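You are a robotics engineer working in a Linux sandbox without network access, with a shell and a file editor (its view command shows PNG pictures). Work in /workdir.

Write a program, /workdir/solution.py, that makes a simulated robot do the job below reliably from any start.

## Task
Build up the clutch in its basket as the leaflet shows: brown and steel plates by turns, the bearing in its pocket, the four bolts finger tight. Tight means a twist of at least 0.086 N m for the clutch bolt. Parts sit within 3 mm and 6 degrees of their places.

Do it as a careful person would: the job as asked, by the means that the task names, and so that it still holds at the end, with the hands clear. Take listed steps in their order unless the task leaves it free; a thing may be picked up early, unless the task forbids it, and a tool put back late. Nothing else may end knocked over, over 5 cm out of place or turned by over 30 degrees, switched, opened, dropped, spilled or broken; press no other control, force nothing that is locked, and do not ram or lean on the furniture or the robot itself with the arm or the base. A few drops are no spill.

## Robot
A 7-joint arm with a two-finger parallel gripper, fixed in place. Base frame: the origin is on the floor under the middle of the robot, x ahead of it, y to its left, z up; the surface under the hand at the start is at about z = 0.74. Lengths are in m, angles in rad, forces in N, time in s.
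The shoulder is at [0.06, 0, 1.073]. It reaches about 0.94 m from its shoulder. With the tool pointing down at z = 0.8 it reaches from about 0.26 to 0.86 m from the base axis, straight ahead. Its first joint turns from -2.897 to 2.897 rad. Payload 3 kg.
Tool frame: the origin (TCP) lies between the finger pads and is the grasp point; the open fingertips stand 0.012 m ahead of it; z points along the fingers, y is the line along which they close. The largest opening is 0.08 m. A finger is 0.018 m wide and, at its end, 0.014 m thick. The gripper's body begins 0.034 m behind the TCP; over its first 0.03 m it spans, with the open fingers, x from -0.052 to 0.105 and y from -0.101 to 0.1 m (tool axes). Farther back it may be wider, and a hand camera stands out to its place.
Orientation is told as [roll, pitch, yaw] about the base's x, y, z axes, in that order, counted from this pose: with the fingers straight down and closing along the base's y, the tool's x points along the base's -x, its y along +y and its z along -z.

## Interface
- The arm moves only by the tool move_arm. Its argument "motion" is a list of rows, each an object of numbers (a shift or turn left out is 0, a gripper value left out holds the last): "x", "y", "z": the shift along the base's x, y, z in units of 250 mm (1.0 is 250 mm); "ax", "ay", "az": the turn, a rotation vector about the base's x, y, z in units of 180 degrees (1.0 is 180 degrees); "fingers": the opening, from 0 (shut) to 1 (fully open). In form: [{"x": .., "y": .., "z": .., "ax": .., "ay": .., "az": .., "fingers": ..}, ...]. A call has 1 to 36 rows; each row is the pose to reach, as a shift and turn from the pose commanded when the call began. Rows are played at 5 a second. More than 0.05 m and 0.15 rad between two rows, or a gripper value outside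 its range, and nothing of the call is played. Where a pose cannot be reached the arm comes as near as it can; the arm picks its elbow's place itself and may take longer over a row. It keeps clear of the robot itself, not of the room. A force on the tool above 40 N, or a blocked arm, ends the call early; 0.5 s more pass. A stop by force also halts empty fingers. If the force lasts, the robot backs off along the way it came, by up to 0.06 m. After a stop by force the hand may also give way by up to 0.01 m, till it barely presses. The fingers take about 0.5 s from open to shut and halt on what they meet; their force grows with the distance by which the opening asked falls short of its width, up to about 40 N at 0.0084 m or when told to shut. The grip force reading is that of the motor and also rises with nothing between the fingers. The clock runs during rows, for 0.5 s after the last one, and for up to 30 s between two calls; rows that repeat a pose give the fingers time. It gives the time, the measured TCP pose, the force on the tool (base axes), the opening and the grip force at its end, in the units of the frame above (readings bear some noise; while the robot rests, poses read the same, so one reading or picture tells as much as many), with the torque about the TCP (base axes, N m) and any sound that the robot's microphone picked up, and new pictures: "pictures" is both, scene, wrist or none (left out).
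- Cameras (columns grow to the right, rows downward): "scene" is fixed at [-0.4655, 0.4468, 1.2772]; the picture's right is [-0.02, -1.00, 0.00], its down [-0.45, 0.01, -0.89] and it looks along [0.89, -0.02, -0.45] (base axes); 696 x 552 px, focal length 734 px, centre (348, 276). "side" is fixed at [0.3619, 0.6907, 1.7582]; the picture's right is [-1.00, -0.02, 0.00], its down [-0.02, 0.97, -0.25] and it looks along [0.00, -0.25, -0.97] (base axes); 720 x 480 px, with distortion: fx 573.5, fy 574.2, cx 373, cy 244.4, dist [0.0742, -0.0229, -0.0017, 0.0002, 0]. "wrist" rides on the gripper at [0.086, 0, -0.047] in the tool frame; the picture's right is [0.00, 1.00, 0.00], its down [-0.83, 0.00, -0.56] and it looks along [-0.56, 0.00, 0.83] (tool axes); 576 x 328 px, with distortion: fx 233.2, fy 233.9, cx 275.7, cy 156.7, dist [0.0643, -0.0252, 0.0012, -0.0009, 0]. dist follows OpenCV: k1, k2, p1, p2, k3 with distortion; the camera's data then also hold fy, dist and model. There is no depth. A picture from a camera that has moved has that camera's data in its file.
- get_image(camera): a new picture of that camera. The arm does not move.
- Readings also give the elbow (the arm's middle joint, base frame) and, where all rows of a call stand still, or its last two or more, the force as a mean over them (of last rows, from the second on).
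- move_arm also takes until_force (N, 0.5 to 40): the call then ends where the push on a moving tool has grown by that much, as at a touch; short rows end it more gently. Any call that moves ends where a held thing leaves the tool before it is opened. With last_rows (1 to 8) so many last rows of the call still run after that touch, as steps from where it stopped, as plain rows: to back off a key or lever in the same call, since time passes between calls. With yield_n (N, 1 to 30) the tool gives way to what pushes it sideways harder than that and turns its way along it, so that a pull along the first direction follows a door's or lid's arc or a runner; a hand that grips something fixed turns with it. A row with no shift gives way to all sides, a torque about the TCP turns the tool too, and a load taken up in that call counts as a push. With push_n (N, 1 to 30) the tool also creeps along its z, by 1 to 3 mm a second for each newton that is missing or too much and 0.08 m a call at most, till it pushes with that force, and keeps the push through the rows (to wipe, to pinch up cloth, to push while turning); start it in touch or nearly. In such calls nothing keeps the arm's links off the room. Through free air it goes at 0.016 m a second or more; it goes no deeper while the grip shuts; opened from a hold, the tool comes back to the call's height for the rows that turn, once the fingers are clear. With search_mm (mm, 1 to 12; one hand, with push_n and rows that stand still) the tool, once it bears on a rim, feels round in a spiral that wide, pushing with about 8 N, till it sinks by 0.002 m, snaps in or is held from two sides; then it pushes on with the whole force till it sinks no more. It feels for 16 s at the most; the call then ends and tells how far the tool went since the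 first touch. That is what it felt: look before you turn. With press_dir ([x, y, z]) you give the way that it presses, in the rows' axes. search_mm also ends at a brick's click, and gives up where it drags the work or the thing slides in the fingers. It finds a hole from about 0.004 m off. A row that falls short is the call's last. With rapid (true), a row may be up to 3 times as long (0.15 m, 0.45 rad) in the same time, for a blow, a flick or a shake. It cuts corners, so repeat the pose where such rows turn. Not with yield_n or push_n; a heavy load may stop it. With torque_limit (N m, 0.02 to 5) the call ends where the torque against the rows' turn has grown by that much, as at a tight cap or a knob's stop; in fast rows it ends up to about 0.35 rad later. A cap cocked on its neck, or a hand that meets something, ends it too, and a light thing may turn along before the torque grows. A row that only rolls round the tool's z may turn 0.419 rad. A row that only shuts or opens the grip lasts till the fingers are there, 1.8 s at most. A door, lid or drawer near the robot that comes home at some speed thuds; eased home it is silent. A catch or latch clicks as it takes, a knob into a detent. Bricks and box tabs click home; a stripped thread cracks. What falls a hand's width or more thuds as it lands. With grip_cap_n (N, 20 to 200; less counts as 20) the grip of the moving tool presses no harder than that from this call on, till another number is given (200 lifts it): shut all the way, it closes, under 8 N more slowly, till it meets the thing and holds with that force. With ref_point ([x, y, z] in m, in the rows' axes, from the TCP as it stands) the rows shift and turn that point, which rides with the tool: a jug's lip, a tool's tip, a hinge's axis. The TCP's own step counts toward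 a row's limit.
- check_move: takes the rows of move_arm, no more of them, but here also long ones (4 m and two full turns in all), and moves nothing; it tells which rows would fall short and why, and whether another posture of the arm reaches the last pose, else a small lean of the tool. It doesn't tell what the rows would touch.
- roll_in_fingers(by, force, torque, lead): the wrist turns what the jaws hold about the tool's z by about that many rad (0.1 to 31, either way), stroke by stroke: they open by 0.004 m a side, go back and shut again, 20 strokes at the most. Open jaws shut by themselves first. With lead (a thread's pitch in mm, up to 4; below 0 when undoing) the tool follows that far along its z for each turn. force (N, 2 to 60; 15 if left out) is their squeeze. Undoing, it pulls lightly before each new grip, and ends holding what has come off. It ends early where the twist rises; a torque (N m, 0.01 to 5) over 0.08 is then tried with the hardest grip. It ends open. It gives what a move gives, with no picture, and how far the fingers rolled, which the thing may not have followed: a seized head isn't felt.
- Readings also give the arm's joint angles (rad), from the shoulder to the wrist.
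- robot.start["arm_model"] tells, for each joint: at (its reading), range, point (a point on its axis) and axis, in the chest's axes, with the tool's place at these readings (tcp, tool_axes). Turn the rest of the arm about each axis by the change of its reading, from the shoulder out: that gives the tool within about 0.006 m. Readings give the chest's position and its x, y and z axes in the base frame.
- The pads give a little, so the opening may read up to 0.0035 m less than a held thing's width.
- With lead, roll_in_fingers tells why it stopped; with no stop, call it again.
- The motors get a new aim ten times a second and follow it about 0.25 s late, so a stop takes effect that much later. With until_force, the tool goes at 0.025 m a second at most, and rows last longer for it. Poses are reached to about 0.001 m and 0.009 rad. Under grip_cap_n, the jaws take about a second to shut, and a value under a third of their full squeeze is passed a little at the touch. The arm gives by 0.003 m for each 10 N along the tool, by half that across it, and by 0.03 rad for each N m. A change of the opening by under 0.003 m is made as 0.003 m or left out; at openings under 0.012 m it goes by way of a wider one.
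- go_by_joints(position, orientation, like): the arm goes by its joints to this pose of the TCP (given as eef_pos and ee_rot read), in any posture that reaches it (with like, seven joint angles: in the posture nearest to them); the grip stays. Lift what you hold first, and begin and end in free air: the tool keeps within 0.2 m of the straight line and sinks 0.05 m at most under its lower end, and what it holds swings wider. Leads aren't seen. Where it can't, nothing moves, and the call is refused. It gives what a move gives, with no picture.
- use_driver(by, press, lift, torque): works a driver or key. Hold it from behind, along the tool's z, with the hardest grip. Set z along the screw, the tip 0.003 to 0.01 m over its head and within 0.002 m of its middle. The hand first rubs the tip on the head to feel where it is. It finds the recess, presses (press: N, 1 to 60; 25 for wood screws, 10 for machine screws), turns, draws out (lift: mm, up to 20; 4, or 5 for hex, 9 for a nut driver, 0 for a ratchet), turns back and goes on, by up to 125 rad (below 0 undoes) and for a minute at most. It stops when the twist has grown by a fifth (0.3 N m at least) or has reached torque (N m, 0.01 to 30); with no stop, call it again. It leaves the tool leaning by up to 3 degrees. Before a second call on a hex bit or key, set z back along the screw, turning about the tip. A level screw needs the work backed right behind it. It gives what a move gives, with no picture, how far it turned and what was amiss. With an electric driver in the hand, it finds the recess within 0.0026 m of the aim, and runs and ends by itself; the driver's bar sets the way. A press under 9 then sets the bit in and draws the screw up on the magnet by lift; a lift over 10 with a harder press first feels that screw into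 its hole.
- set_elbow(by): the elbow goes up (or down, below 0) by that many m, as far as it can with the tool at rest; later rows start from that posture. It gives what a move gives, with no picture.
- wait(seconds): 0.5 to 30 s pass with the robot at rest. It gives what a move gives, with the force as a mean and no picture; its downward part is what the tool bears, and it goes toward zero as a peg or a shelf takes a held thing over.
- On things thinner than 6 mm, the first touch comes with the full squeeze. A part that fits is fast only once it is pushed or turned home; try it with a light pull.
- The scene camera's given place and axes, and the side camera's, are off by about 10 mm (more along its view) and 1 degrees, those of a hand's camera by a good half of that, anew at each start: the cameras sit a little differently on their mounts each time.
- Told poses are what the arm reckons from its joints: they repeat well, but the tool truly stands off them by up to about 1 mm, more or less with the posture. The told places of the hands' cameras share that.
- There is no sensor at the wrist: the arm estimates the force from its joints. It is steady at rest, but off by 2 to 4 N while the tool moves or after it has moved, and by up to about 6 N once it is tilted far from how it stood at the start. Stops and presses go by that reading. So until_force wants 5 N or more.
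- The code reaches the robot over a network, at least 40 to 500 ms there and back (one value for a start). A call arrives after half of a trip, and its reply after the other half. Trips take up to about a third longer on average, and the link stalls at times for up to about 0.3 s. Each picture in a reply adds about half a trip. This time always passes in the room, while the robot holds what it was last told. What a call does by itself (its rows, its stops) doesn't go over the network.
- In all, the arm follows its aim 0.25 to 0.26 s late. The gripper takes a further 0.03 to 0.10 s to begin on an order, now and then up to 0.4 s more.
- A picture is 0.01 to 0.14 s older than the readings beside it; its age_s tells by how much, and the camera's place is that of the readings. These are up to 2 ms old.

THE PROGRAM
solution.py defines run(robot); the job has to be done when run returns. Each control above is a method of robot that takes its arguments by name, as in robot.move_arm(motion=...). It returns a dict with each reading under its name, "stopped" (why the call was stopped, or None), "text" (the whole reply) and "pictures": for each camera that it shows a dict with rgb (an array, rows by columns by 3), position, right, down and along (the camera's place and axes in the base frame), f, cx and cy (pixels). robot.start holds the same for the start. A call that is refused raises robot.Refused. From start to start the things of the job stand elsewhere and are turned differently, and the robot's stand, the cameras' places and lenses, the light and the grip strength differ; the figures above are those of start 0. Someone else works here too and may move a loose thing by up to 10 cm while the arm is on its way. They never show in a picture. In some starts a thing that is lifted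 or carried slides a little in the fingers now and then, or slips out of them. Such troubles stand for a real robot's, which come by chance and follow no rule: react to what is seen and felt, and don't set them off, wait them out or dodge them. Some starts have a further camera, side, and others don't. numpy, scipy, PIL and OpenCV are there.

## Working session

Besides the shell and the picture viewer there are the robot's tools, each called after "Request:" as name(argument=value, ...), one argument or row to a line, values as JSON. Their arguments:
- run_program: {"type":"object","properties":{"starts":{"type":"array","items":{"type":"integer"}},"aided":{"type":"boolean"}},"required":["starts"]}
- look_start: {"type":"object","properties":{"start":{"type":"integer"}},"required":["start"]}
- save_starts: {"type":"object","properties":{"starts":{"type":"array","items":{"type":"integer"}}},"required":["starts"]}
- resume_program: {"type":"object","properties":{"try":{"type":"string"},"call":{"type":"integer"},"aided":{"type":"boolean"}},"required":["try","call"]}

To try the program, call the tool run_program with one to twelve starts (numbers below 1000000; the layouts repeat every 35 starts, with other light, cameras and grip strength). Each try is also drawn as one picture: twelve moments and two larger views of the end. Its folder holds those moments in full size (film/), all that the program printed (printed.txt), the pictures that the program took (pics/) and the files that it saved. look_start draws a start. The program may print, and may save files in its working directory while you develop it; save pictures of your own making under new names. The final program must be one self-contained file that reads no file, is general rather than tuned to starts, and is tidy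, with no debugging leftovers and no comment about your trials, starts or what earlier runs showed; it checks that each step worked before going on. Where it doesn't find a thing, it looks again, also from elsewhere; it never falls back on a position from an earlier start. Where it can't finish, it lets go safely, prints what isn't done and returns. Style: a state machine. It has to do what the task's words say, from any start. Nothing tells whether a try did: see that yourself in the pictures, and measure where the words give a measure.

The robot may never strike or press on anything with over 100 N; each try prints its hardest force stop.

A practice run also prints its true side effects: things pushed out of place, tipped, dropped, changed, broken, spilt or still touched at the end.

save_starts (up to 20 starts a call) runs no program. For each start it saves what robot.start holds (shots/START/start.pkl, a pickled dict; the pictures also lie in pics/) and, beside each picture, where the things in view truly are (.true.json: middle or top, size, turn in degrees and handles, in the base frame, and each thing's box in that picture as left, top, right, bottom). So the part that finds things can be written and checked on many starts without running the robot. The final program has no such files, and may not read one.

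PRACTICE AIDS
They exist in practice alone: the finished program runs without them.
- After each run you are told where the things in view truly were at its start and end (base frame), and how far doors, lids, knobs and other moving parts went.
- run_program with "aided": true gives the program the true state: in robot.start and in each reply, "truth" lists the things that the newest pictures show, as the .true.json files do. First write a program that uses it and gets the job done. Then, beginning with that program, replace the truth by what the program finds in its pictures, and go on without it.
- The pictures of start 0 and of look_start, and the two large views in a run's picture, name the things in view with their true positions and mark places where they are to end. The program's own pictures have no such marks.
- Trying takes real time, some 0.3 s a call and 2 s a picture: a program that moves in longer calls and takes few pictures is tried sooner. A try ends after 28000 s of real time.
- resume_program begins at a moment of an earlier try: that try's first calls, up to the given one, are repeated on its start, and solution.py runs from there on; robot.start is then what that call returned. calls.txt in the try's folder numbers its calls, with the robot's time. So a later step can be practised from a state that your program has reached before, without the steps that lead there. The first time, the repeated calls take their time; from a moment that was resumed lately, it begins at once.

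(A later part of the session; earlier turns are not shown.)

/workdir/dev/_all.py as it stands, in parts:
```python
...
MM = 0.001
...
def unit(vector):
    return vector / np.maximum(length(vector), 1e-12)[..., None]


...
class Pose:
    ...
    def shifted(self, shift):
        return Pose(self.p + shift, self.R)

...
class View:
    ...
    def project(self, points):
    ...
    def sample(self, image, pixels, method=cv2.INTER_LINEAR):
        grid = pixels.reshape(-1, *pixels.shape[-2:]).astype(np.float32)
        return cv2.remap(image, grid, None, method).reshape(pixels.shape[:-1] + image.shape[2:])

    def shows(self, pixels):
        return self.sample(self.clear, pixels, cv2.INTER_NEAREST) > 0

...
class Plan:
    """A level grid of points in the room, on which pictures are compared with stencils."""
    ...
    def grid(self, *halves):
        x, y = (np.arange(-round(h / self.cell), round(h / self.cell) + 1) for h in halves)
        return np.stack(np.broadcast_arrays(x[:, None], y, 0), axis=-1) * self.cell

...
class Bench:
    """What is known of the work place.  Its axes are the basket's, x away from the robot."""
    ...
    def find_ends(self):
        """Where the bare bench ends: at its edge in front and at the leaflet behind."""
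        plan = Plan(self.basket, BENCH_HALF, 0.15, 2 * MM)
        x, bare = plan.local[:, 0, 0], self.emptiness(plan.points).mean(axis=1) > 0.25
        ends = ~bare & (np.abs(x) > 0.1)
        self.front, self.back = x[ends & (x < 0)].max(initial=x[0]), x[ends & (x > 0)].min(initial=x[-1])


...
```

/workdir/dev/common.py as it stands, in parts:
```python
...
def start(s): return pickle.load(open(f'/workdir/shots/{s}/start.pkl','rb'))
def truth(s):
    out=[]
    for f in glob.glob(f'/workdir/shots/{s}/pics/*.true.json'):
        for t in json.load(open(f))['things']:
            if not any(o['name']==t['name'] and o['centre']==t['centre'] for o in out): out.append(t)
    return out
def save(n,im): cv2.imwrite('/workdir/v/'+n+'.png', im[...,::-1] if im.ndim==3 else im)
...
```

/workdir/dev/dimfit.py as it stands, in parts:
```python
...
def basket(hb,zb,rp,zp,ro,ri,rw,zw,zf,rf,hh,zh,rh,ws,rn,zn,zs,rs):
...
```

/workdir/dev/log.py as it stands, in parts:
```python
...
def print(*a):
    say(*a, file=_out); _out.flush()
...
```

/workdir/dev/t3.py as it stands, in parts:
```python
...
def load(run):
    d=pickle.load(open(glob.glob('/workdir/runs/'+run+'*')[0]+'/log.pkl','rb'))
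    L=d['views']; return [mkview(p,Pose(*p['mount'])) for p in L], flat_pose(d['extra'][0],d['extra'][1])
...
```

```bash
cd /workdir/dev; for f in log.py build.py S.py common.py t3.py sheet.py last.sh x1.py x3.py x5.py x6.py x8.py; do echo "=== $f"; cat $f; done
```

```text
=== log.py
import pickle, time
LOG = []
_out = open('log.txt', 'w')
say = print
def print(*a):
    say(*a, file=_out); _out.flush()
_view, _play = Arm.view, Arm.play
def _logged_view(self):
    r = self.robot.get_image(camera="wrist")
    picture = r["pictures"]["wrist"]
    LOG.append(dict(picture, p=self.pose.p, R=self.pose.R, w=self.opening, truth=r.get('truth'), q=self.reply['joint angles'], t=self.reply['t'], mount=(self.mount.p, self.mount.R)))
    print('   [view %d]' % (len(LOG) - 1))
    return View(picture, self.pose, self.opening, self.mount)
def _logged_play(self, poses, opening=None, **options):
    stop = _play(self, poses, opening, **options)
    r = self.reply
    print('   [t %.1f n%d p %s err %s F %s w %.1f g %.0f %s %s]' % (r['t'], len(poses), np.round(self.pose.p * 1e3, 1), np.round(self.pose.step_from(poses[-1]) * 1e3, 1), r['ft_force'], self.opening * 1e3, r['grasp_force'], stop or '', {k: v for k, v in r.items() if k not in KEYS and k != 'mean force'} or ''))
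    return stop
KEYS = {'stopped', 'text', 't', 'eef_pos', 'ee_rot', 'ft_force', 'ft_torque', 'gripper_width', 'grasp_force', 'joint angles', 'elbow', 'chest position', 'chest axes', 'pictures', 'truth', "joints allow a turn about the tool's z of", 'arm_model'}
Arm.view, Arm.play = _logged_view, _logged_play
np.set_printoptions(suppress=True, linewidth=200, precision=2)
def dump(extra=None):
    pickle.dump(dict(views=LOG, extra=extra), open('log.pkl', 'wb'))
=== build.py
import glob,sys
def source(extra=()):
    return ''.join(open(f).read() for f in sorted(glob.glob('/workdir/dev/src/*.py')))+''.join('\n\n'+open(f).read() for f in extra)
if __name__=='__main__':
    open('/workdir/solution.py','w').write(source(sys.argv[1:]))
=== S.py
from common import *
import build
open('/workdir/dev/_all.py','w').write(build.source())
from _all import *
np.set_printoptions(suppress=True,linewidth=170,precision=2)
NOM=Pose([.086,0,-.0479],np.array([[0,1,0],[-.827,0,-.5622],[-.5622,0,.827]]).T)
def mkview(p,mount): return View(p,Pose(p['p'],p['R']),p['w'],mount)
def draw(view,items,k=3,size=None,gain=1.0,centre=None):
    im=np.clip(up(view.rgb,k)*gain,0,255).astype(np.uint8); allp=[]
    for n,(shape,pose) in enumerate(items):
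        _,px,nr,b=seen_outline(view,shape,pose); allp.append(px)
        for q,m in zip(px,nr):
            c=(q+.5)*k-.5; t=np.array([m[1],-m[0]])*1.5
            cv2.line(im,tuple(((c-t)*16).astype(int)),tuple(((c+t)*16).astype(int)),[(255,255,0),(0,255,255),(255,0,255)][n%3],1,cv2.LINE_AA,4)
    if size:
        a=allp[0] if len(allp[0]) else view.project(items[0][1].p)[None]; c=((a.min(0)+a.max(0))/2 if centre is None else view.project(centre))*k
        im=cv2.getRectSubPix(im,(size,size),(float(round(c[0]))+.5,float(round(c[1]))+.5))
    return im
=== common.py
import pickle, json, glob, os, numpy as np, cv2
def start(s): return pickle.load(open(f'/workdir/shots/{s}/start.pkl','rb'))
def truth(s):
    out=[]
    for f in glob.glob(f'/workdir/shots/{s}/pics/*.true.json'):
        for t in json.load(open(f))['things']:
            if not any(o['name']==t['name'] and o['centre']==t['centre'] for o in out): out.append(t)
    return out
def save(n,im): cv2.imwrite('/workdir/v/'+n+'.png', im[...,::-1] if im.ndim==3 else im)
def up(im,k): return cv2.resize(im,None,fx=k,fy=k,interpolation=cv2.INTER_CUBIC)
def grid(ims,n):
    h=max(i.shape[0] for i in ims); w=max(i.shape[1] for i in ims)
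    out=np.zeros((h*((len(ims)+n-1)//n),w*n,3),np.uint8)
    for k,i in enumerate(ims):
        if i.ndim==2: i=np.dstack([i]*3)
        out[k//n*h:k//n*h+i.shape[0],k%n*w:k%n*w+i.shape[1]]=i
    return out
=== t3.py
from S import *
def load(run):
    d=pickle.load(open(glob.glob('/workdir/runs/'+run+'*')[0]+'/log.pkl','rb'))
    L=d['views']; return [mkview(p,Pose(*p['mount'])) for p in L], flat_pose(d['extra'][0],d['extra'][1])
if __name__=='__main__':
    V,basket=load('012'); sh=bolt_shape(); ims=[]
    hold = Pose([0, 0, 0.012 - 0.0045 + 0.0105], hand_turn(0))
    for i,g in [(0,basket@flat_pose([0,-.002,.085])),(1,basket@flat_pose([0,-.002,.085])),(2,basket@flat_pose([0,-.002,.085])),(3,V[3].tool@hold),(4,V[4].tool@hold),(5,V[5].tool@hold),(6,basket@flat_pose(POSTS[0]+Z*.084)),(7,basket@flat_pose(POSTS[0]+Z*.083))]:
        f=fit_shape([V[i]],sh,g,spread(1.5,1.5,2,.1))
        print(i,f.pose.step_from(g)*1e3,f.quality,f.count)
        V[i].rgb=255*(V[i].rgb/255)**.6
        ims.append(draw(V[i],[(sh,g),(sh,f.pose)],6,420))
    save('a',grid(ims,4))
=== sheet.py
from common import *
import sys
run=sorted(glob.glob('/workdir/runs/*'))[-1] if sys.argv[1]=='-' else glob.glob('/workdir/runs/'+sys.argv[1])[0]
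L=pickle.load(open(run+'/log.pkl','rb'))['views']
idx=[]
for a in sys.argv[2].split(','):
    idx+=list(range(*map(int,a.split(':')))) if ':' in a else [int(a)]
k=float(sys.argv[3]) if len(sys.argv)>3 else 1
box=list(map(int,sys.argv[4].split(','))) if len(sys.argv)>4 else [0,0,576,328]
ims=[]
for i in idx:
    if i>=len(L): break
    im=L[i]['rgb'][box[1]:box[3],box[0]:box[2]]; im=np.clip(up(im,k)*min(1.6,100/np.median(L[i]['rgb'][...,1])),0,255).astype(np.uint8)
    cv2.putText(im,str(i),(3,18),0,.6,(255,255,0),2); ims.append(im)
save('a',grid(ims,min(len(ims),max(1,1750//ims[0].shape[1]))))
=== last.sh
ls -d /workdir/runs/* | tail -${1:-1} | head -1
=== x1.py
def camera_pose(arm, point, distance, twist, lean):
    R = hand_turn(bearing_of(point) + twist, lean)
    return Pose(point - R @ (arm.mount.p + arm.mount.R[:, 2] * distance), R)
def go(arm, goal):
    path = route(arm.aim, goal)
    arm.play(path + [goal] * 3)
def calibrate(arm):
    first = View(arm.robot.start['pictures']['wrist'], arm.pose, arm.opening, arm.mount)
    score, basket = find_basket(first, 0.74)
    if score < 0.2:
        go(arm, camera_pose(arm, SHOULDER * [1, 1, 0] + 0.6 * level(bearing_of(arm.pose.p) + 0.4) + 0.74 * Z, 0.45, 0, 0))
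        score, basket = find_basket(arm.view(), 0.74)
    basket = basket.spun(np.round((bearing_of(basket.p) - basket.yaw) / (np.pi / 2)) * np.pi / 2)
    told = arm.mount
    views, fits = [], []
    for distance, twist, lean in [(0.2, 0, 0), (0.15, -90, 0), (0.15, 0, 0), (0.16, 0, -0.3), (0.15, 90, 0), (0.125, 90, 0.55), (0.15, 180, 0)]:
        go(arm, camera_pose(arm, basket(Z * 0.035), distance, twist * DEG, lean))
        v = arm.view(); views.append(v)
        g = slide_onto_edges(v, BASKET, basket, 24 if len(views) < 3 else 9)
        f = fit_shape([v], BASKET, g, spread(6, 6, 1, 2), (7, 5, 3, 2, 1.5)); fits.append(f)
        arm.mount, basket = solve_mount(views, fits, arm.mount, basket, told)
        if len(views) == 7: print(round(f.quality, 2), arm.mount.step_from(told) * 1e3, basket.p * 1e3, basket.yaw / DEG)
        ms = [view.camera.inverse() @ fit.pose for view, fit in zip(views, fits)]
        for view, fit, m in zip(views, fits, ms):
            view.set_mount(arm.mount)
            fit.pose = view.camera @ m
    return basket

def things(robot, name):
    return [t for t in robot.start['truth'] if t['name'] == name]
def measure(arm, shape, guess, doubt=spread(2, 1, 1, 2), twists=(0, 60), distance=0.14, colour=None):
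    views = []
    for tw in twists:
        go(arm, camera_pose(arm, guess.p, distance, tw * DEG, 0))
        views.append(arm.view())
    f = fit_shape(views, shape, guess, doubt, colour=colour)
    print('measured', f.pose.p * 1e3, round(f.pose.yaw / DEG, 2), round(f.pose.tilt / DEG, 2), round(f.quality, 2))
    return f.pose
def in_hand(arm, shape, hold, doubt=spread(1.5, 1.5, 2, 2), colour=None):
    v = arm.view()
    f = fit_shape([v], shape, arm.pose @ hold, doubt, colour=colour)
    print('in hand', f.pose.step_from(arm.pose @ hold) * 1e3, round(f.quality, 2))
    return arm.pose.inverse() @ f.pose
def nearest_spin(pose, yaw, period):
    return pose.spun(np.round(wrap(yaw - pose.yaw) / period) * period)
def above(pose, z):
    return Pose([*pose.p[:2], z], pose.R)
def travel(arm, goal, z=0.85, opening=None):
    a, b = above(arm.aim, max(z, arm.aim.p[2])), above(goal, max(z, goal.p[2]))
    arm.play(pieces(arm.aim, a, 0.03) + route(a, b) + pieces(b, goal, 0.02) + [goal] * 3, opening)
=== x3.py
def plate(arm, basket, t, shape, inner, along, k):
    top = t['foot_top_z'][1]
    if t['tilt'] > 2:
        views = []
        for tw in (0, 70):
            go(arm, camera_pose(arm, np.array(t['centre']), 0.14, tw * DEG, 0)); views.append(arm.view())
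        fits = [fit_shape(views, shape, Pose(np.array(t['centre']) + Z * 0.001, turn(level(a) * t['tilt'] * DEG) @ turn(Z * t['yaw'] * DEG)), spread(2, 2, 3, 3)) for a in np.arange(8) * np.pi / 4]
        f = max(fits, key=lambda f: f.quality); pose = f.pose
        print('tilted', pose.p * 1e3, pose.axis, f.quality)
    else:
        pose = measure(arm, shape, flat_pose([*t['centre'][:2], top], t['yaw'] * DEG))
    pose = nearest_spin(pose, basket.yaw + along, 45 * DEG)
    grasp = pose @ Pose([0, 0, 0.012 - 0.005], hand_turn(0))
    travel(arm, grasp.shifted(pose.axis * 0.012), 0.8, inner - 0.006)
    arm.settle_at(grasp.shifted(pose.axis * 0.012))
    arm.move(arm.aim.shifted(-pose.axis * 0.012), 0.004, rest=2, until_force=8)
    arm.set_fingers(inner + 0.008)
    hold = arm.pose.inverse() @ pose
    arm.move(arm.aim.shifted(Z * 0.03), 0.01, rest=3)
    hold = in_hand(arm, shape, hold)
    place = basket @ flat_pose(Z * 0.085, along)
    travel(arm, place @ hold.inverse())
    hold = in_hand(arm, shape, hold)
    goal = basket @ flat_pose(Z * 0.0505, along) @ hold.inverse()
    arm.settle_at(goal.shifted(Z * 0.032))
    arm.move(arm.aim.shifted(-Z * 0.032), 0.005, rest=2, until_force=8)
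    arm.set_fingers(inner - 0.008)
    arm.move(arm.aim.shifted(Z * 0.05), rest=3)
    seated(arm, basket, shape, 0.02, 0.055)
def seated(arm, basket, shape, lo, hi, at=flat_pose(ORIGIN)):
    v = arm.view()
    f = max((fit_shape([v], shape, (basket @ at).shifted(Z * z), spread(.5, .5, .3, .5), (2, 1.5), [s.placed(basket) for s in BASKET.solids[3:]]) for z in np.arange(lo, hi, 0.001)), key=lambda f: f.quality)
    print('seated', (basket.inverse() @ f.pose).p * 1e3, f.quality)
def outside(arm, basket, shape, pose, tip, width, at, start, end, yaw_pick, gap=0.012):
    """tip: fingertip height in part frame; at: placement in basket; start/end: heights of the part's origin"""
    grasp = pose @ Pose([0, 0, tip + 0.012], hand_turn(yaw_pick))
    travel(arm, grasp.shifted(pose.axis * 0.02), 0.8, width + gap)
    arm.settle_at(grasp.shifted(pose.axis * 0.02))
    arm.move(arm.aim.shifted(-pose.axis * 0.02), 0.004, rest=2, until_force=8)
    arm.set_fingers(0)
    hold = arm.pose.inverse() @ pose
    arm.move(arm.aim.shifted(Z * 0.03), 0.01, rest=3)
    hold = in_hand(arm, shape, hold)
    goal = (basket @ at).shifted(Z * start) @ hold.inverse()
    travel(arm, goal, 0.87)
    hold = in_hand(arm, shape, hold)
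    goal = (basket @ at).shifted(Z * start) @ hold.inverse()
    arm.settle_at(goal)
    print('off by', arm.pose.step_from(goal) * 1e3)
    arm.move(arm.aim.shifted(Z * (end - start)), 0.003, rest=2, until_force=8)
    print('part at', (basket.inverse() @ arm.pose @ hold).p * 1e3)
    arm.view()
    arm.set_fingers(width + 0.005)
    arm.move(arm.aim.shifted(Z * 0.05), rest=3)
def run(robot):
    arm = Arm(robot)
    basket = calibrate(arm)
    B, S = things(robot, 'friction plate'), things(robot, 'steel plate')
    try:
        for k in range(4):
            plate(arm, basket, B[k], brown_plate_shape(), 0.0363, 0 if abs(B[k]['centre'][0] - 0.325) < 0.01 else np.pi / 2, 0)
            if k < 3: plate(arm, basket, S[k], steel_plate_shape(), 0.0324, np.pi / 2, 1)
        t = things(robot, 'pressure plate')[0]; sh = pressure_plate_shape()
        pose = max((fit_shape([v], sh, flat_pose([*t['centre'][:2], 0.745], a), spread(2, 1, 1, 8)) for v in [go(arm, camera_pose(arm, np.array(t['centre']), 0.14, 0, 0)) or arm.view()] for a in np.arange(6) * 15 * DEG), key=lambda f: f.quality).pose
        pose = nearest_spin(measure(arm, sh, pose), basket.yaw, 90 * DEG)
        outside(arm, basket, sh, pose, 0.006, 0.024, flat_pose(ORIGIN), 0.087, 0.045, 0)
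        seated(arm, basket, sh, 0.04, 0.06)
        sh = spring_shape()
        for k, t in enumerate(things(robot, 'clutch spring')):
            pose = measure(arm, sh, flat_pose(t['centre'], heading(np.array(t['centre']) - basket.p)), spread(2, .3, .3, .1), distance=0.12, colour=Colours.red)
            outside(arm, basket, sh, pose, 0.002, 0.0166, flat_pose(POSTS[k], (45 + 90 * (k % 2)) * DEG), 0.094, 0.060, 0)
        t = things(robot, 'lifter plate')[0]; sh = lifter_shape()
        views = []
        for tw in (0, 70):
            go(arm, camera_pose(arm, np.array(t['centre']), 0.12, tw * DEG, 0)); views.append(arm.view())
        fits = [fit_shape(views, sh, Pose(np.array(t['centre']) + Z * 0.003, turn(level(a) * t['tilt'] * DEG) @ turn(Z * t['yaw'] * DEG)), spread(2, 2, 3, 3)) for a in np.arange(8) * np.pi / 4]
        f = max(fits, key=lambda f: f.quality); pose = nearest_spin(f.pose, basket.yaw + np.pi, 90 * DEG)
        print('lifter', pose.p * 1e3, pose.axis, f.quality)
        outside(arm, basket, sh, pose, -0.0055, 0.0352, flat_pose(ORIGIN), 0.094, 0.080, 0)
        seated(arm, basket, sh, 0.07, 0.09)
        t = things(robot, 'release bearing')[0]; sh = bearing_shape()
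        pose = measure(arm, sh, flat_pose([*t['centre'][:2], 0.75], basket.yaw + np.pi), spread(2, .3, .3, .1), distance=0.12)
        outside(arm, basket, sh, pose, -0.005, 0.026, flat_pose(ORIGIN), 0.10, 0.086, 0)
        seated(arm, basket, sh, 0.08, 0.095)
        for tw in (0, 90):
            go(arm, camera_pose(arm, basket(Z * 0.07), 0.13, tw * DEG, 0)); arm.view()
    finally:
        dump((basket.p, basket.yaw, arm.mount.p, arm.mount.R))
=== x5.py
def lying(centre, a):
    axis = level(a) * np.cos(10 * DEG) - Z * np.sin(10 * DEG)
    R = np.c_[np.cross(level(a + np.pi / 2), axis), level(a + np.pi / 2), axis]
    return Pose(np.array(centre) + axis * 0.001, R)
def setup(robot):
    r = robot.move_arm(motion=[dict()] * 2, pictures='wrist')
    robot.start.update(r)
    arm = Arm(robot)
    basket = flat_pose([0.42042135, 0.48207813, 0.7402019], 0.7861142289260558)
    arm.mount = Pose([0.0830988, 0.0027186, -0.05256349], [[-0.00899493, -0.83185103, -0.55492607], [0.99994579, -0.00457206, -0.00935471], [0.00524457, -0.55498014, 0.83184707]])
    return arm, basket
def show(r):
    print({k: v for k, v in r.items() if k not in KEYS or k in ('stopped', 't', 'eef_pos', 'ft_force', 'ft_torque', 'gripper_width', 'joint angles', 'elbow')})
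def grab(arm, bolt, flip, lean=0):
    a = heading(bolt.axis)
    p = bolt(Z * 0.0075); p[2] = 0.7402 + 0.012 + 0.0015 + 0.009 * abs(np.sin(lean))
    g = Pose(p, hand_turn(a + np.pi * flip, lean))
    g.p += unit((bolt(Z * 0.0075) - g(Z * 0.006)) * [1, 1, 0]) * apart(bolt(Z * 0.0075), g(Z * 0.006))
    travel(arm, g.shifted(Z * 0.02), 0.84, 0.022)
    arm.settle_at(g.shifted(Z * 0.02))
    arm.move(arm.aim.shifted(-Z * 0.02), 0.004, rest=2, until_force=8)
    arm.view()
    arm.set_fingers(0)
    hold = arm.pose.inverse() @ bolt
    arm.move(arm.aim.shifted(Z * 0.03), 0.01, rest=3)
    return hold
def run(robot):
    arm, basket = setup(robot)
    sh = bolt_shape()
    try:
        c = np.array([0.535, 0.526, 0.747]); views = []
        for tw, lean in ((0, 0), (70, 0.2)):
            travel(arm, camera_pose(arm, c, 0.19, tw * DEG, lean), 0.88); views.append(arm.view())
        f = max([fit_shape(views, sh, lying(c, a), spread(2, 1, 3, 15), colour=Colours.black) for a in np.arange(12) * np.pi / 6], key=lambda f: f.quality)
        bolt = f.pose; bolt = lying(bolt.p - bolt.axis * 0.001, heading(bolt.axis)); print(bolt.p, bolt.axis, f.quality)
        hold = grab(arm, bolt, 1)
        in_hand(arm, sh, hold, colour=Colours.black)
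        there = lying(basket([-0.09, 0.13, 0.0072]), basket.yaw - np.pi / 2 + 0.9)
        travel(arm, (there @ hold.inverse()).shifted(Z * 0.01), 0.86)
        arm.move(arm.aim.shifted(-Z * 0.0095), 0.004, rest=2, until_force=8)
        arm.set_fingers(0.024)
        arm.move(arm.aim.shifted(Z * 0.05), rest=1)
        views = []
        for tw, lean in ((0, 0), (90, 0.2)):
            travel(arm, camera_pose(arm, there.p, 0.15, tw * DEG, lean), 0.83); views.append(arm.view())
        f = fit_shape(views, sh, there, spread(2, 1, 3, 15), colour=Colours.black)
        print('bolt', f.pose.step_from(there) * 1e3, f.pose.axis, f.quality)
        hold = grab(arm, f.pose, 1, -12 * DEG)
        in_hand(arm, sh, hold, colour=Colours.black)
        yaw = bearing_of(basket.p) + 90 * DEG
        travel(arm, Pose(basket(Z * 0.15), hand_turn(yaw)), 0.88)
        go(arm, Pose(basket(Z * 0.15), hand_turn(yaw, 88 * DEG)))
        show(arm.reply)
        print('axis', (arm.pose @ hold).axis)
        in_hand(arm, sh, hold, colour=Colours.black)
        goal = arm.aim.shifted(basket(Z * 0.103) - (arm.aim @ hold)(Z * BOLT_TIP) + Z * BOLT_TIP)
        assert arm.opening > 0.008
        arm.move(goal, rest=3); arm.settle_at(goal)
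        arm.view()
        arm.move(arm.aim.shifted(-Z * 0.012), 0.003, rest=2, until_force=8)
        arm.view()
        arm.set_fingers(0.024)
        arm.view()
        arm.move(arm.aim.shifted(Z * 0.05), rest=1)
        go(arm, camera_pose(arm, basket(Z * 0.09), 0.14, 90 * DEG, 0)); arm.view()
    finally:
        dump((basket.p, basket.yaw, arm.mount.p, arm.mount.R))
=== x6.py
def bolt_height(arm, basket, k):
    v = arm.view(); sh = bolt_shape()
    f = max((fit_shape([v], sh, basket @ flat_pose(POSTS[k] + Z * z), spread(.2, 1, .3, .1), (3, 2, 1.5)) for z in np.arange(0.078, 0.093, 0.001)), key=lambda f: f.quality)
    print('bolt height', (basket.inverse() @ f.pose).p * 1e3, f.quality, 'tips at', (arm.pose.p[2] - 0.012 - basket.p[2]) * 1e3)
def run(robot):
    arm, basket = setup(robot)
    sh = bolt_shape()
    try:
        for a in (135, 45):
            g = Pose(basket(Z * (0.085 + 0.0105 - 0.0035 + 0.012)), hand_turn(basket.yaw + a * DEG))
            arm.move(g.shifted(Z * 0.008), rest=2); arm.set_fingers(0.024)
            arm.settle_at(g.shifted(Z * 0.008))
            arm.move(arm.aim.shifted(-Z * 0.008), 0.004, rest=2, until_force=8)
            arm.set_fingers(0)
            if a == 135:
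                arm.set_fingers(0.024); arm.view()
        hold = Pose([0, 0, arm.pose.p[2] - basket.p[2] - 0.085], hand_turn(0))
        arm.move(arm.aim.shifted(Z * 0.02), 0.01, rest=3)
        goal = arm.aim.shifted(basket(POSTS[0] + Z * (POST_TOP + 0.012)) - (arm.aim @ hold)(Z * BOLT_TIP))
        arm.move(goal, rest=3)
        hold = in_hand(arm, sh, hold, spread(1.5, 0.2, 1, 0.1), colour=Colours.black)
        goal = arm.aim.shifted(basket(POSTS[0] + Z * (POST_TOP + 0.004)) - (arm.aim @ hold)(Z * BOLT_TIP))
        arm.move(goal, rest=3); arm.settle_at(goal)
        print('off by', arm.pose.step_from(goal) * 1e3)
        arm.move(arm.aim.shifted(-Z * 0.013), 0.002, rest=2, until_force=7)
        print('tip at', basket.inverse()((arm.pose @ hold)(Z * BOLT_TIP)) * 1e3)
        arm.view()
        arm.set_fingers(0.021)
        bolt_height(arm, basket, 0)
        arm.move(Pose(basket(POSTS[0] + Z * (0.092 + 0.012)), arm.aim.R), rest=3)
        bolt_height(arm, basket, 0)
        arm.move(Pose(basket(POSTS[0] + Z * (0.0905 + 0.012)), arm.aim.R), rest=3)
        for k in range(6):
            r = arm.call('roll_in_fingers', by=9.4, lead=1.0, force=15, torque=0.12); show(r)
            bolt_height(arm, basket, 0)
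            if r['stopped'] or r['fingers rolled'] < 9: print(r['text']); break
    finally:
        dump((basket.p, basket.yaw, arm.mount.p, arm.mount.R))
=== x8.py
def run(robot):
    arm = Arm(robot)
    basket = next(filter(None, (measure_basket(arm, b) for b in spot_basket(arm, 0.74))))
    bench = Bench(basket); pilot = Pilot(arm, bench)
    try:
        pilot.survey()
        say(len(LOG), round(bench.front * 1e3), round(bench.back * 1e3), round(bench.height * 1e3, 1), round(basket.yaw / DEG, 1))
    finally:
        dump((basket.p, basket.yaw, arm.mount.p, arm.mount.R))
```

View /workdir/start0/pics/000_scene.png

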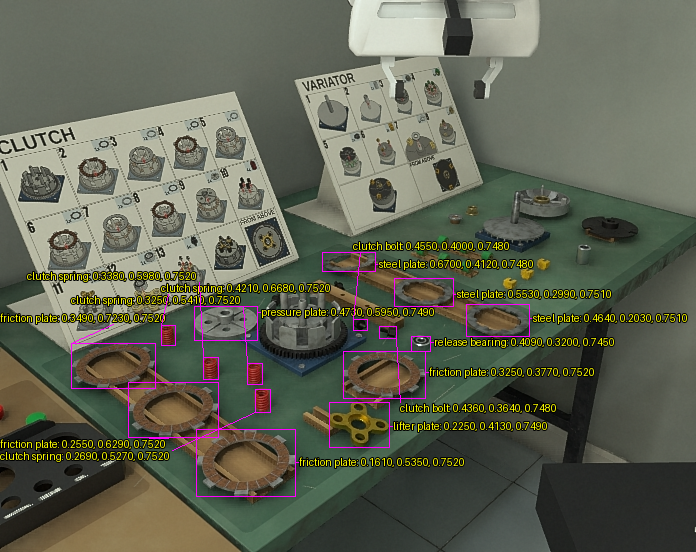

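View /workdir/start0/pics/000_side.png

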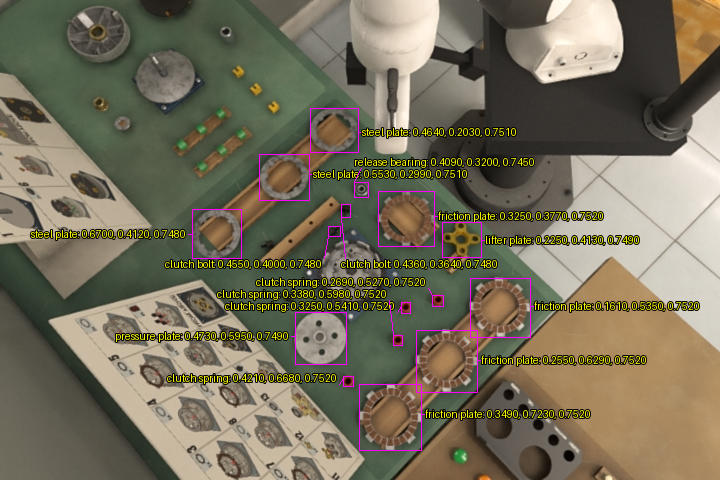

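```bash
cd /workdir/dev; sed -i "s/glob.glob('\/workdir\/runs\/'+run+'\*')\[0\]/sorted(glob.glob('\/workdir\/runs\/'+run+'*'),key=len)[0]/" t3.py; ls ../shots | tr '\n' ' '; cat > t6.py <<'E'
from common import *
import sys
for t in truth(0)[:4]: print(t)
print(json.load(open(glob.glob('/workdir/shots/0/pics/*.true.json')[0])).keys())
E
python3 t6.py; ls ../runs/019_start24; head -c 1500 ../runs/019_start24/printed.txt
```

```text
0 1 10 11 12 13 14 15 16 17 18 19 2 20 21 22 23 24 25 26 27 28 29 3 30 31 32 33 34 4 5 6 7 8 9 {'name': 'friction plate', 'centre': [0.325, 0.377, 0.752], 'size': [0.103, 0.103, 0.003], 'yaw': -45.0, 'tilt': 0, 'foot_top_z': [0.75, 0.753], 'box': [276, -6, 345, 72]}
{'name': 'steel plate', 'centre': [0.464, 0.203, 0.751], 'size': [0.09, 0.09, 0.002], 'yaw': -41.0, 'tilt': 0, 'foot_top_z': [0.75, 0.752], 'box': [187, 96, 236, 141]}
{'name': 'friction plate', 'centre': [0.161, 0.535, 0.752], 'size': [0.103, 0.103, 0.003], 'yaw': -45.0, 'tilt': 0, 'foot_top_z': [0.75, 0.753]}
{'name': 'steel plate', 'centre': [0.553, 0.299, 0.751], 'size': [0.09, 0.09, 0.002], 'yaw': -46.0, 'tilt': 0, 'foot_top_z': [0.75, 0.752], 'box': [243, 140, 286, 176]}
dict_keys(['time_s', 'things'])
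calls.txt
film
film.png
log.pkl
log.txt
pics
printed.txt
solution.py
31 -240 240 740.3 44.9
```

```bash
cd /workdir/dev; cat > t6.py <<'E'
from common import *
import sys
S={'friction plate':'B','steel plate':'S','pressure plate':'P','clutch spring':'s','lifter plate':'L','release bearing':'b','clutch bolt':'o'}
for s in range(35):
    T=truth(s); d=start(s)
    print(s,[ (S.get(t['name'],t['name']),int(np.hypot(t['centre'][0]-.06,t['centre'][1])*1e3),t['tilt']) for t in T if t['tilt']>3 or np.hypot(t['centre'][0]-.06,t['centre'][1])>.72], len(T), list(d['pictures']))
E
python3 t6.py | tr -d "' "
```

```text
0[(S,736,9),(B,778,0),(P,724,0),(s,759,0),(L,444,12),(o,523,100),(o,562,100)]16[scene,wrist,side]
1[(B,748,0),(S,808,0),(B,871,0),(P,869,0),(s,882,0),(o,665,100)]16[scene,wrist,side]
2[(S,696,11),(B,733,0),(s,792,0),(o,484,100)]16[scene,wrist,side]
3[(S,637,11),(s,756,0),(o,443,100),(o,489,100)]16[scene,wrist,side]
4[(S,680,8),(B,755,0),(o,500,100),(o,488,100)]16[scene,wrist,side]
5[(S,408,8),(B,733,0),(s,743,0),(L,423,18),(o,507,100),(o,524,100)]16[scene,wrist,side]
6[(S,437,11),(S,698,8),(L,449,12),(o,421,100),(o,543,100)]16[scene,wrist,side]
7[(B,633,8),(S,741,8),(B,778,0),(P,777,0),(s,751,0),(s,771,0),(o,482,100),(o,567,100)]16[scene,wrist,side]
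8[(S,823,9),(B,791,0),(P,794,0),(s,810,0),(o,537,100),(o,642,100)]16[scene,wrist,side]
9[(B,652,7),(B,849,7),(P,758,0),(s,760,0),(s,720,0),(L,486,18),(o,589,100)]16[scene,wrist,side]
10[(B,756,0),(S,766,9),(B,848,11),(P,776,0),(s,773,0),(L,544,15),(o,558,100),(o,603,100)]16[scene,wrist,side]
11[(S,595,8),(S,743,13),(S,833,0),(B,846,0),(P,851,0),(s,775,0),(L,512,12),(o,603,100),(o,685,95)]16[scene,wrist,side]
12[(S,731,0),(S,883,7),(B,841,0),(P,852,0),(s,849,0),(s,769,0),(s,836,0),(o,599,100),(o,719,100)]16[scene,wrist,side]
13[(B,689,8),(S,797,9),(B,832,0),(P,804,0),(s,808,0),(s,769,0),(L,529,20),(o,546,100),(o,676,100)]16[scene,wrist,side]
14[(S,749,8),(B,760,0),(P,752,0),(s,774,0),(o,525,100),(o,592,100)]16[scene,wrist,side]
15[(S,800,10),(B,825,0),(P,777,0),(s,758,0),(s,806,0),(L,558,14),(o,560,100),(o,666,100)]16[scene,wrist,side]
16[(B,748,0),(S,799,0),(B,871,0),(P,831,0),(s,850,0),(o,624,100),(o,732,100)]16[scene,wrist,side]
17[(S,379,8),(S,694,10),(B,755,0),(P,720,0),(s,784,0),(s,767,0),(L,454,17),(o,487,100),(o,544,100)]16[scene,wrist,side]
18[(B,432,9),(B,770,0),(P,721,0),(s,783,0),(s,781,0),(L,520,13),(o,534,113),(o,582,100)]16[scene,wrist,side]
19[(S,790,8),(B,832,0),(P,788,0),(s,775,0),(s,758,0),(s,853,0),(o,492,100),(o,635,100)]16[scene,wrist,side]
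20[(B,431,9),(S,390,9),(B,644,7),(S,687,8),(B,785,0),(s,731,0),(o,451,100)]16[scene,wrist,side]
21[(S,608,8),(S,850,11),(B,772,0),(P,790,0),(s,756,0),(s,797,0),(o,529,100),(o,628,100)]16[scene,wrist,side]
22[(B,551,11),(S,681,11),(B,780,0),(o,475,100),(o,540,100)]16[scene,wrist,side]
23[(S,727,9),(B,701,7),(L,381,12),(o,444,100),(o,520,111)]16[scene,wrist,side]
24[(S,553,11),(S,672,13),(S,774,0),(B,807,0),(P,801,0),(s,807,0),(s,842,0),(s,804,0),(L,552,15),(o,620,110)]16[scene,wrist,side]
25[(S,824,8),(B,793,0),(P,777,0),(s,752,0),(s,789,0),(o,544,100),(o,643,100)]16[scene,wrist,side]
26[(B,799,7),(P,742,0),(s,753,0),(o,488,100),(o,501,100)]16[scene,wrist,side]
27[(S,488,8),(B,726,0),(S,801,9),(B,874,8),(P,795,0),(s,851,0),(o,582,100),(o,636,101)]16[scene,wrist,side]
28[(B,721,0),(S,840,8),(B,841,0),(P,833,0),(s,779,0),(o,617,100)]16[scene,wrist,side]
29[(B,563,10),(B,728,0),(S,831,0),(B,851,0),(P,812,0),(s,777,0),(s,781,0),(s,816,0),(o,614,100),(o,672,100)]16[scene,wrist,side]
30[(S,479,9),(S,763,0),(B,793,0),(P,751,0),(s,805,0),(L,470,15),(o,554,100)]16[scene,wrist,side]
31[(S,454,10),(S,764,9),(B,797,0),(P,736,0),(s,752,0),(s,836,0),(L,482,14),(o,535,100),(o,578,100)]16[scene,wrist,side]
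32[(B,641,8),(S,732,8),(B,790,9),(P,740,0),(s,775,0),(o,490,100),(o,604,100)]16[scene,wrist,side]
33[(S,692,10),(B,795,0),(s,751,0),(L,510,17),(o,454,100),(o,531,100)]16[scene,wrist,side]
34[(B,764,0),(S,676,8),(B,859,0),(P,807,0),(s,725,0),(s,761,0),(o,542,100),(o,582,100)]16[scene,wrist,side]
```

```bash
cd /workdir/dev; python3 sheet.py 019_start1 7:13 1
```

```text
(no output)
```

View /workdir/v/a.png

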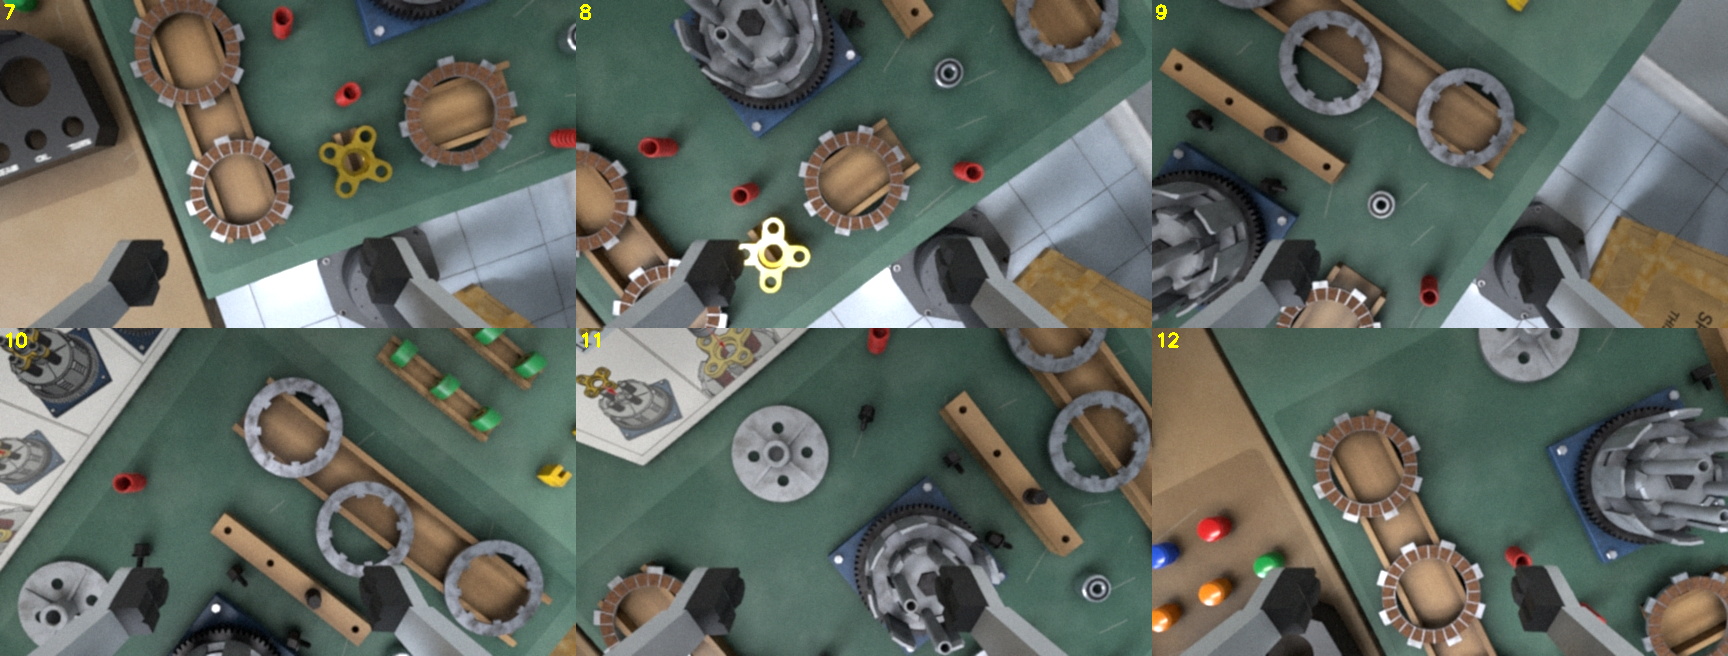

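```bash
cd /workdir/dev; cat > t7.py <<'E'
from t3 import *
RUNS={12:'018_start12',15:'018_start15',1:'019_start1',3:'019_start3',4:'019_start4',9:'019_start9',18:'019_start18',24:'019_start24',27:'019_start27',33:'019_start33'}
def bench_of(s):
    V,b=load(RUNS[s]); bench=Bench(b); bench.views=V[-6:]; bench.find_ends(); return bench
if __name__=='__main__':
  ims=[]
  for s in RUNS:
    bench=bench_of(s)
    plan=Plan(bench.basket.shifted(Z*.011),.27,.3,1.5*MM)
    acc=0;W=0
    for v in bench.views:
        px=v.project(plan.points); seen=v.shows(px)
        w=seen*(unit(v.camera.p-plan.points)[...,2].clip(0)**24)+1e-20
        acc=acc+v.sample(v.smooth,px)*w[...,None]*(95/np.exp(v.reference[1]));W=W+w
    im=np.clip(acc/W[...,None],0,255).astype(np.uint8)[::-1,::-1].copy()
    cv2.putText(im,str(s),(3,18),0,.6,(255,255,0),2); ims.append(im)
  save('a',grid(ims,4))
E
python3 t7.py
```

```text
(no output)
```

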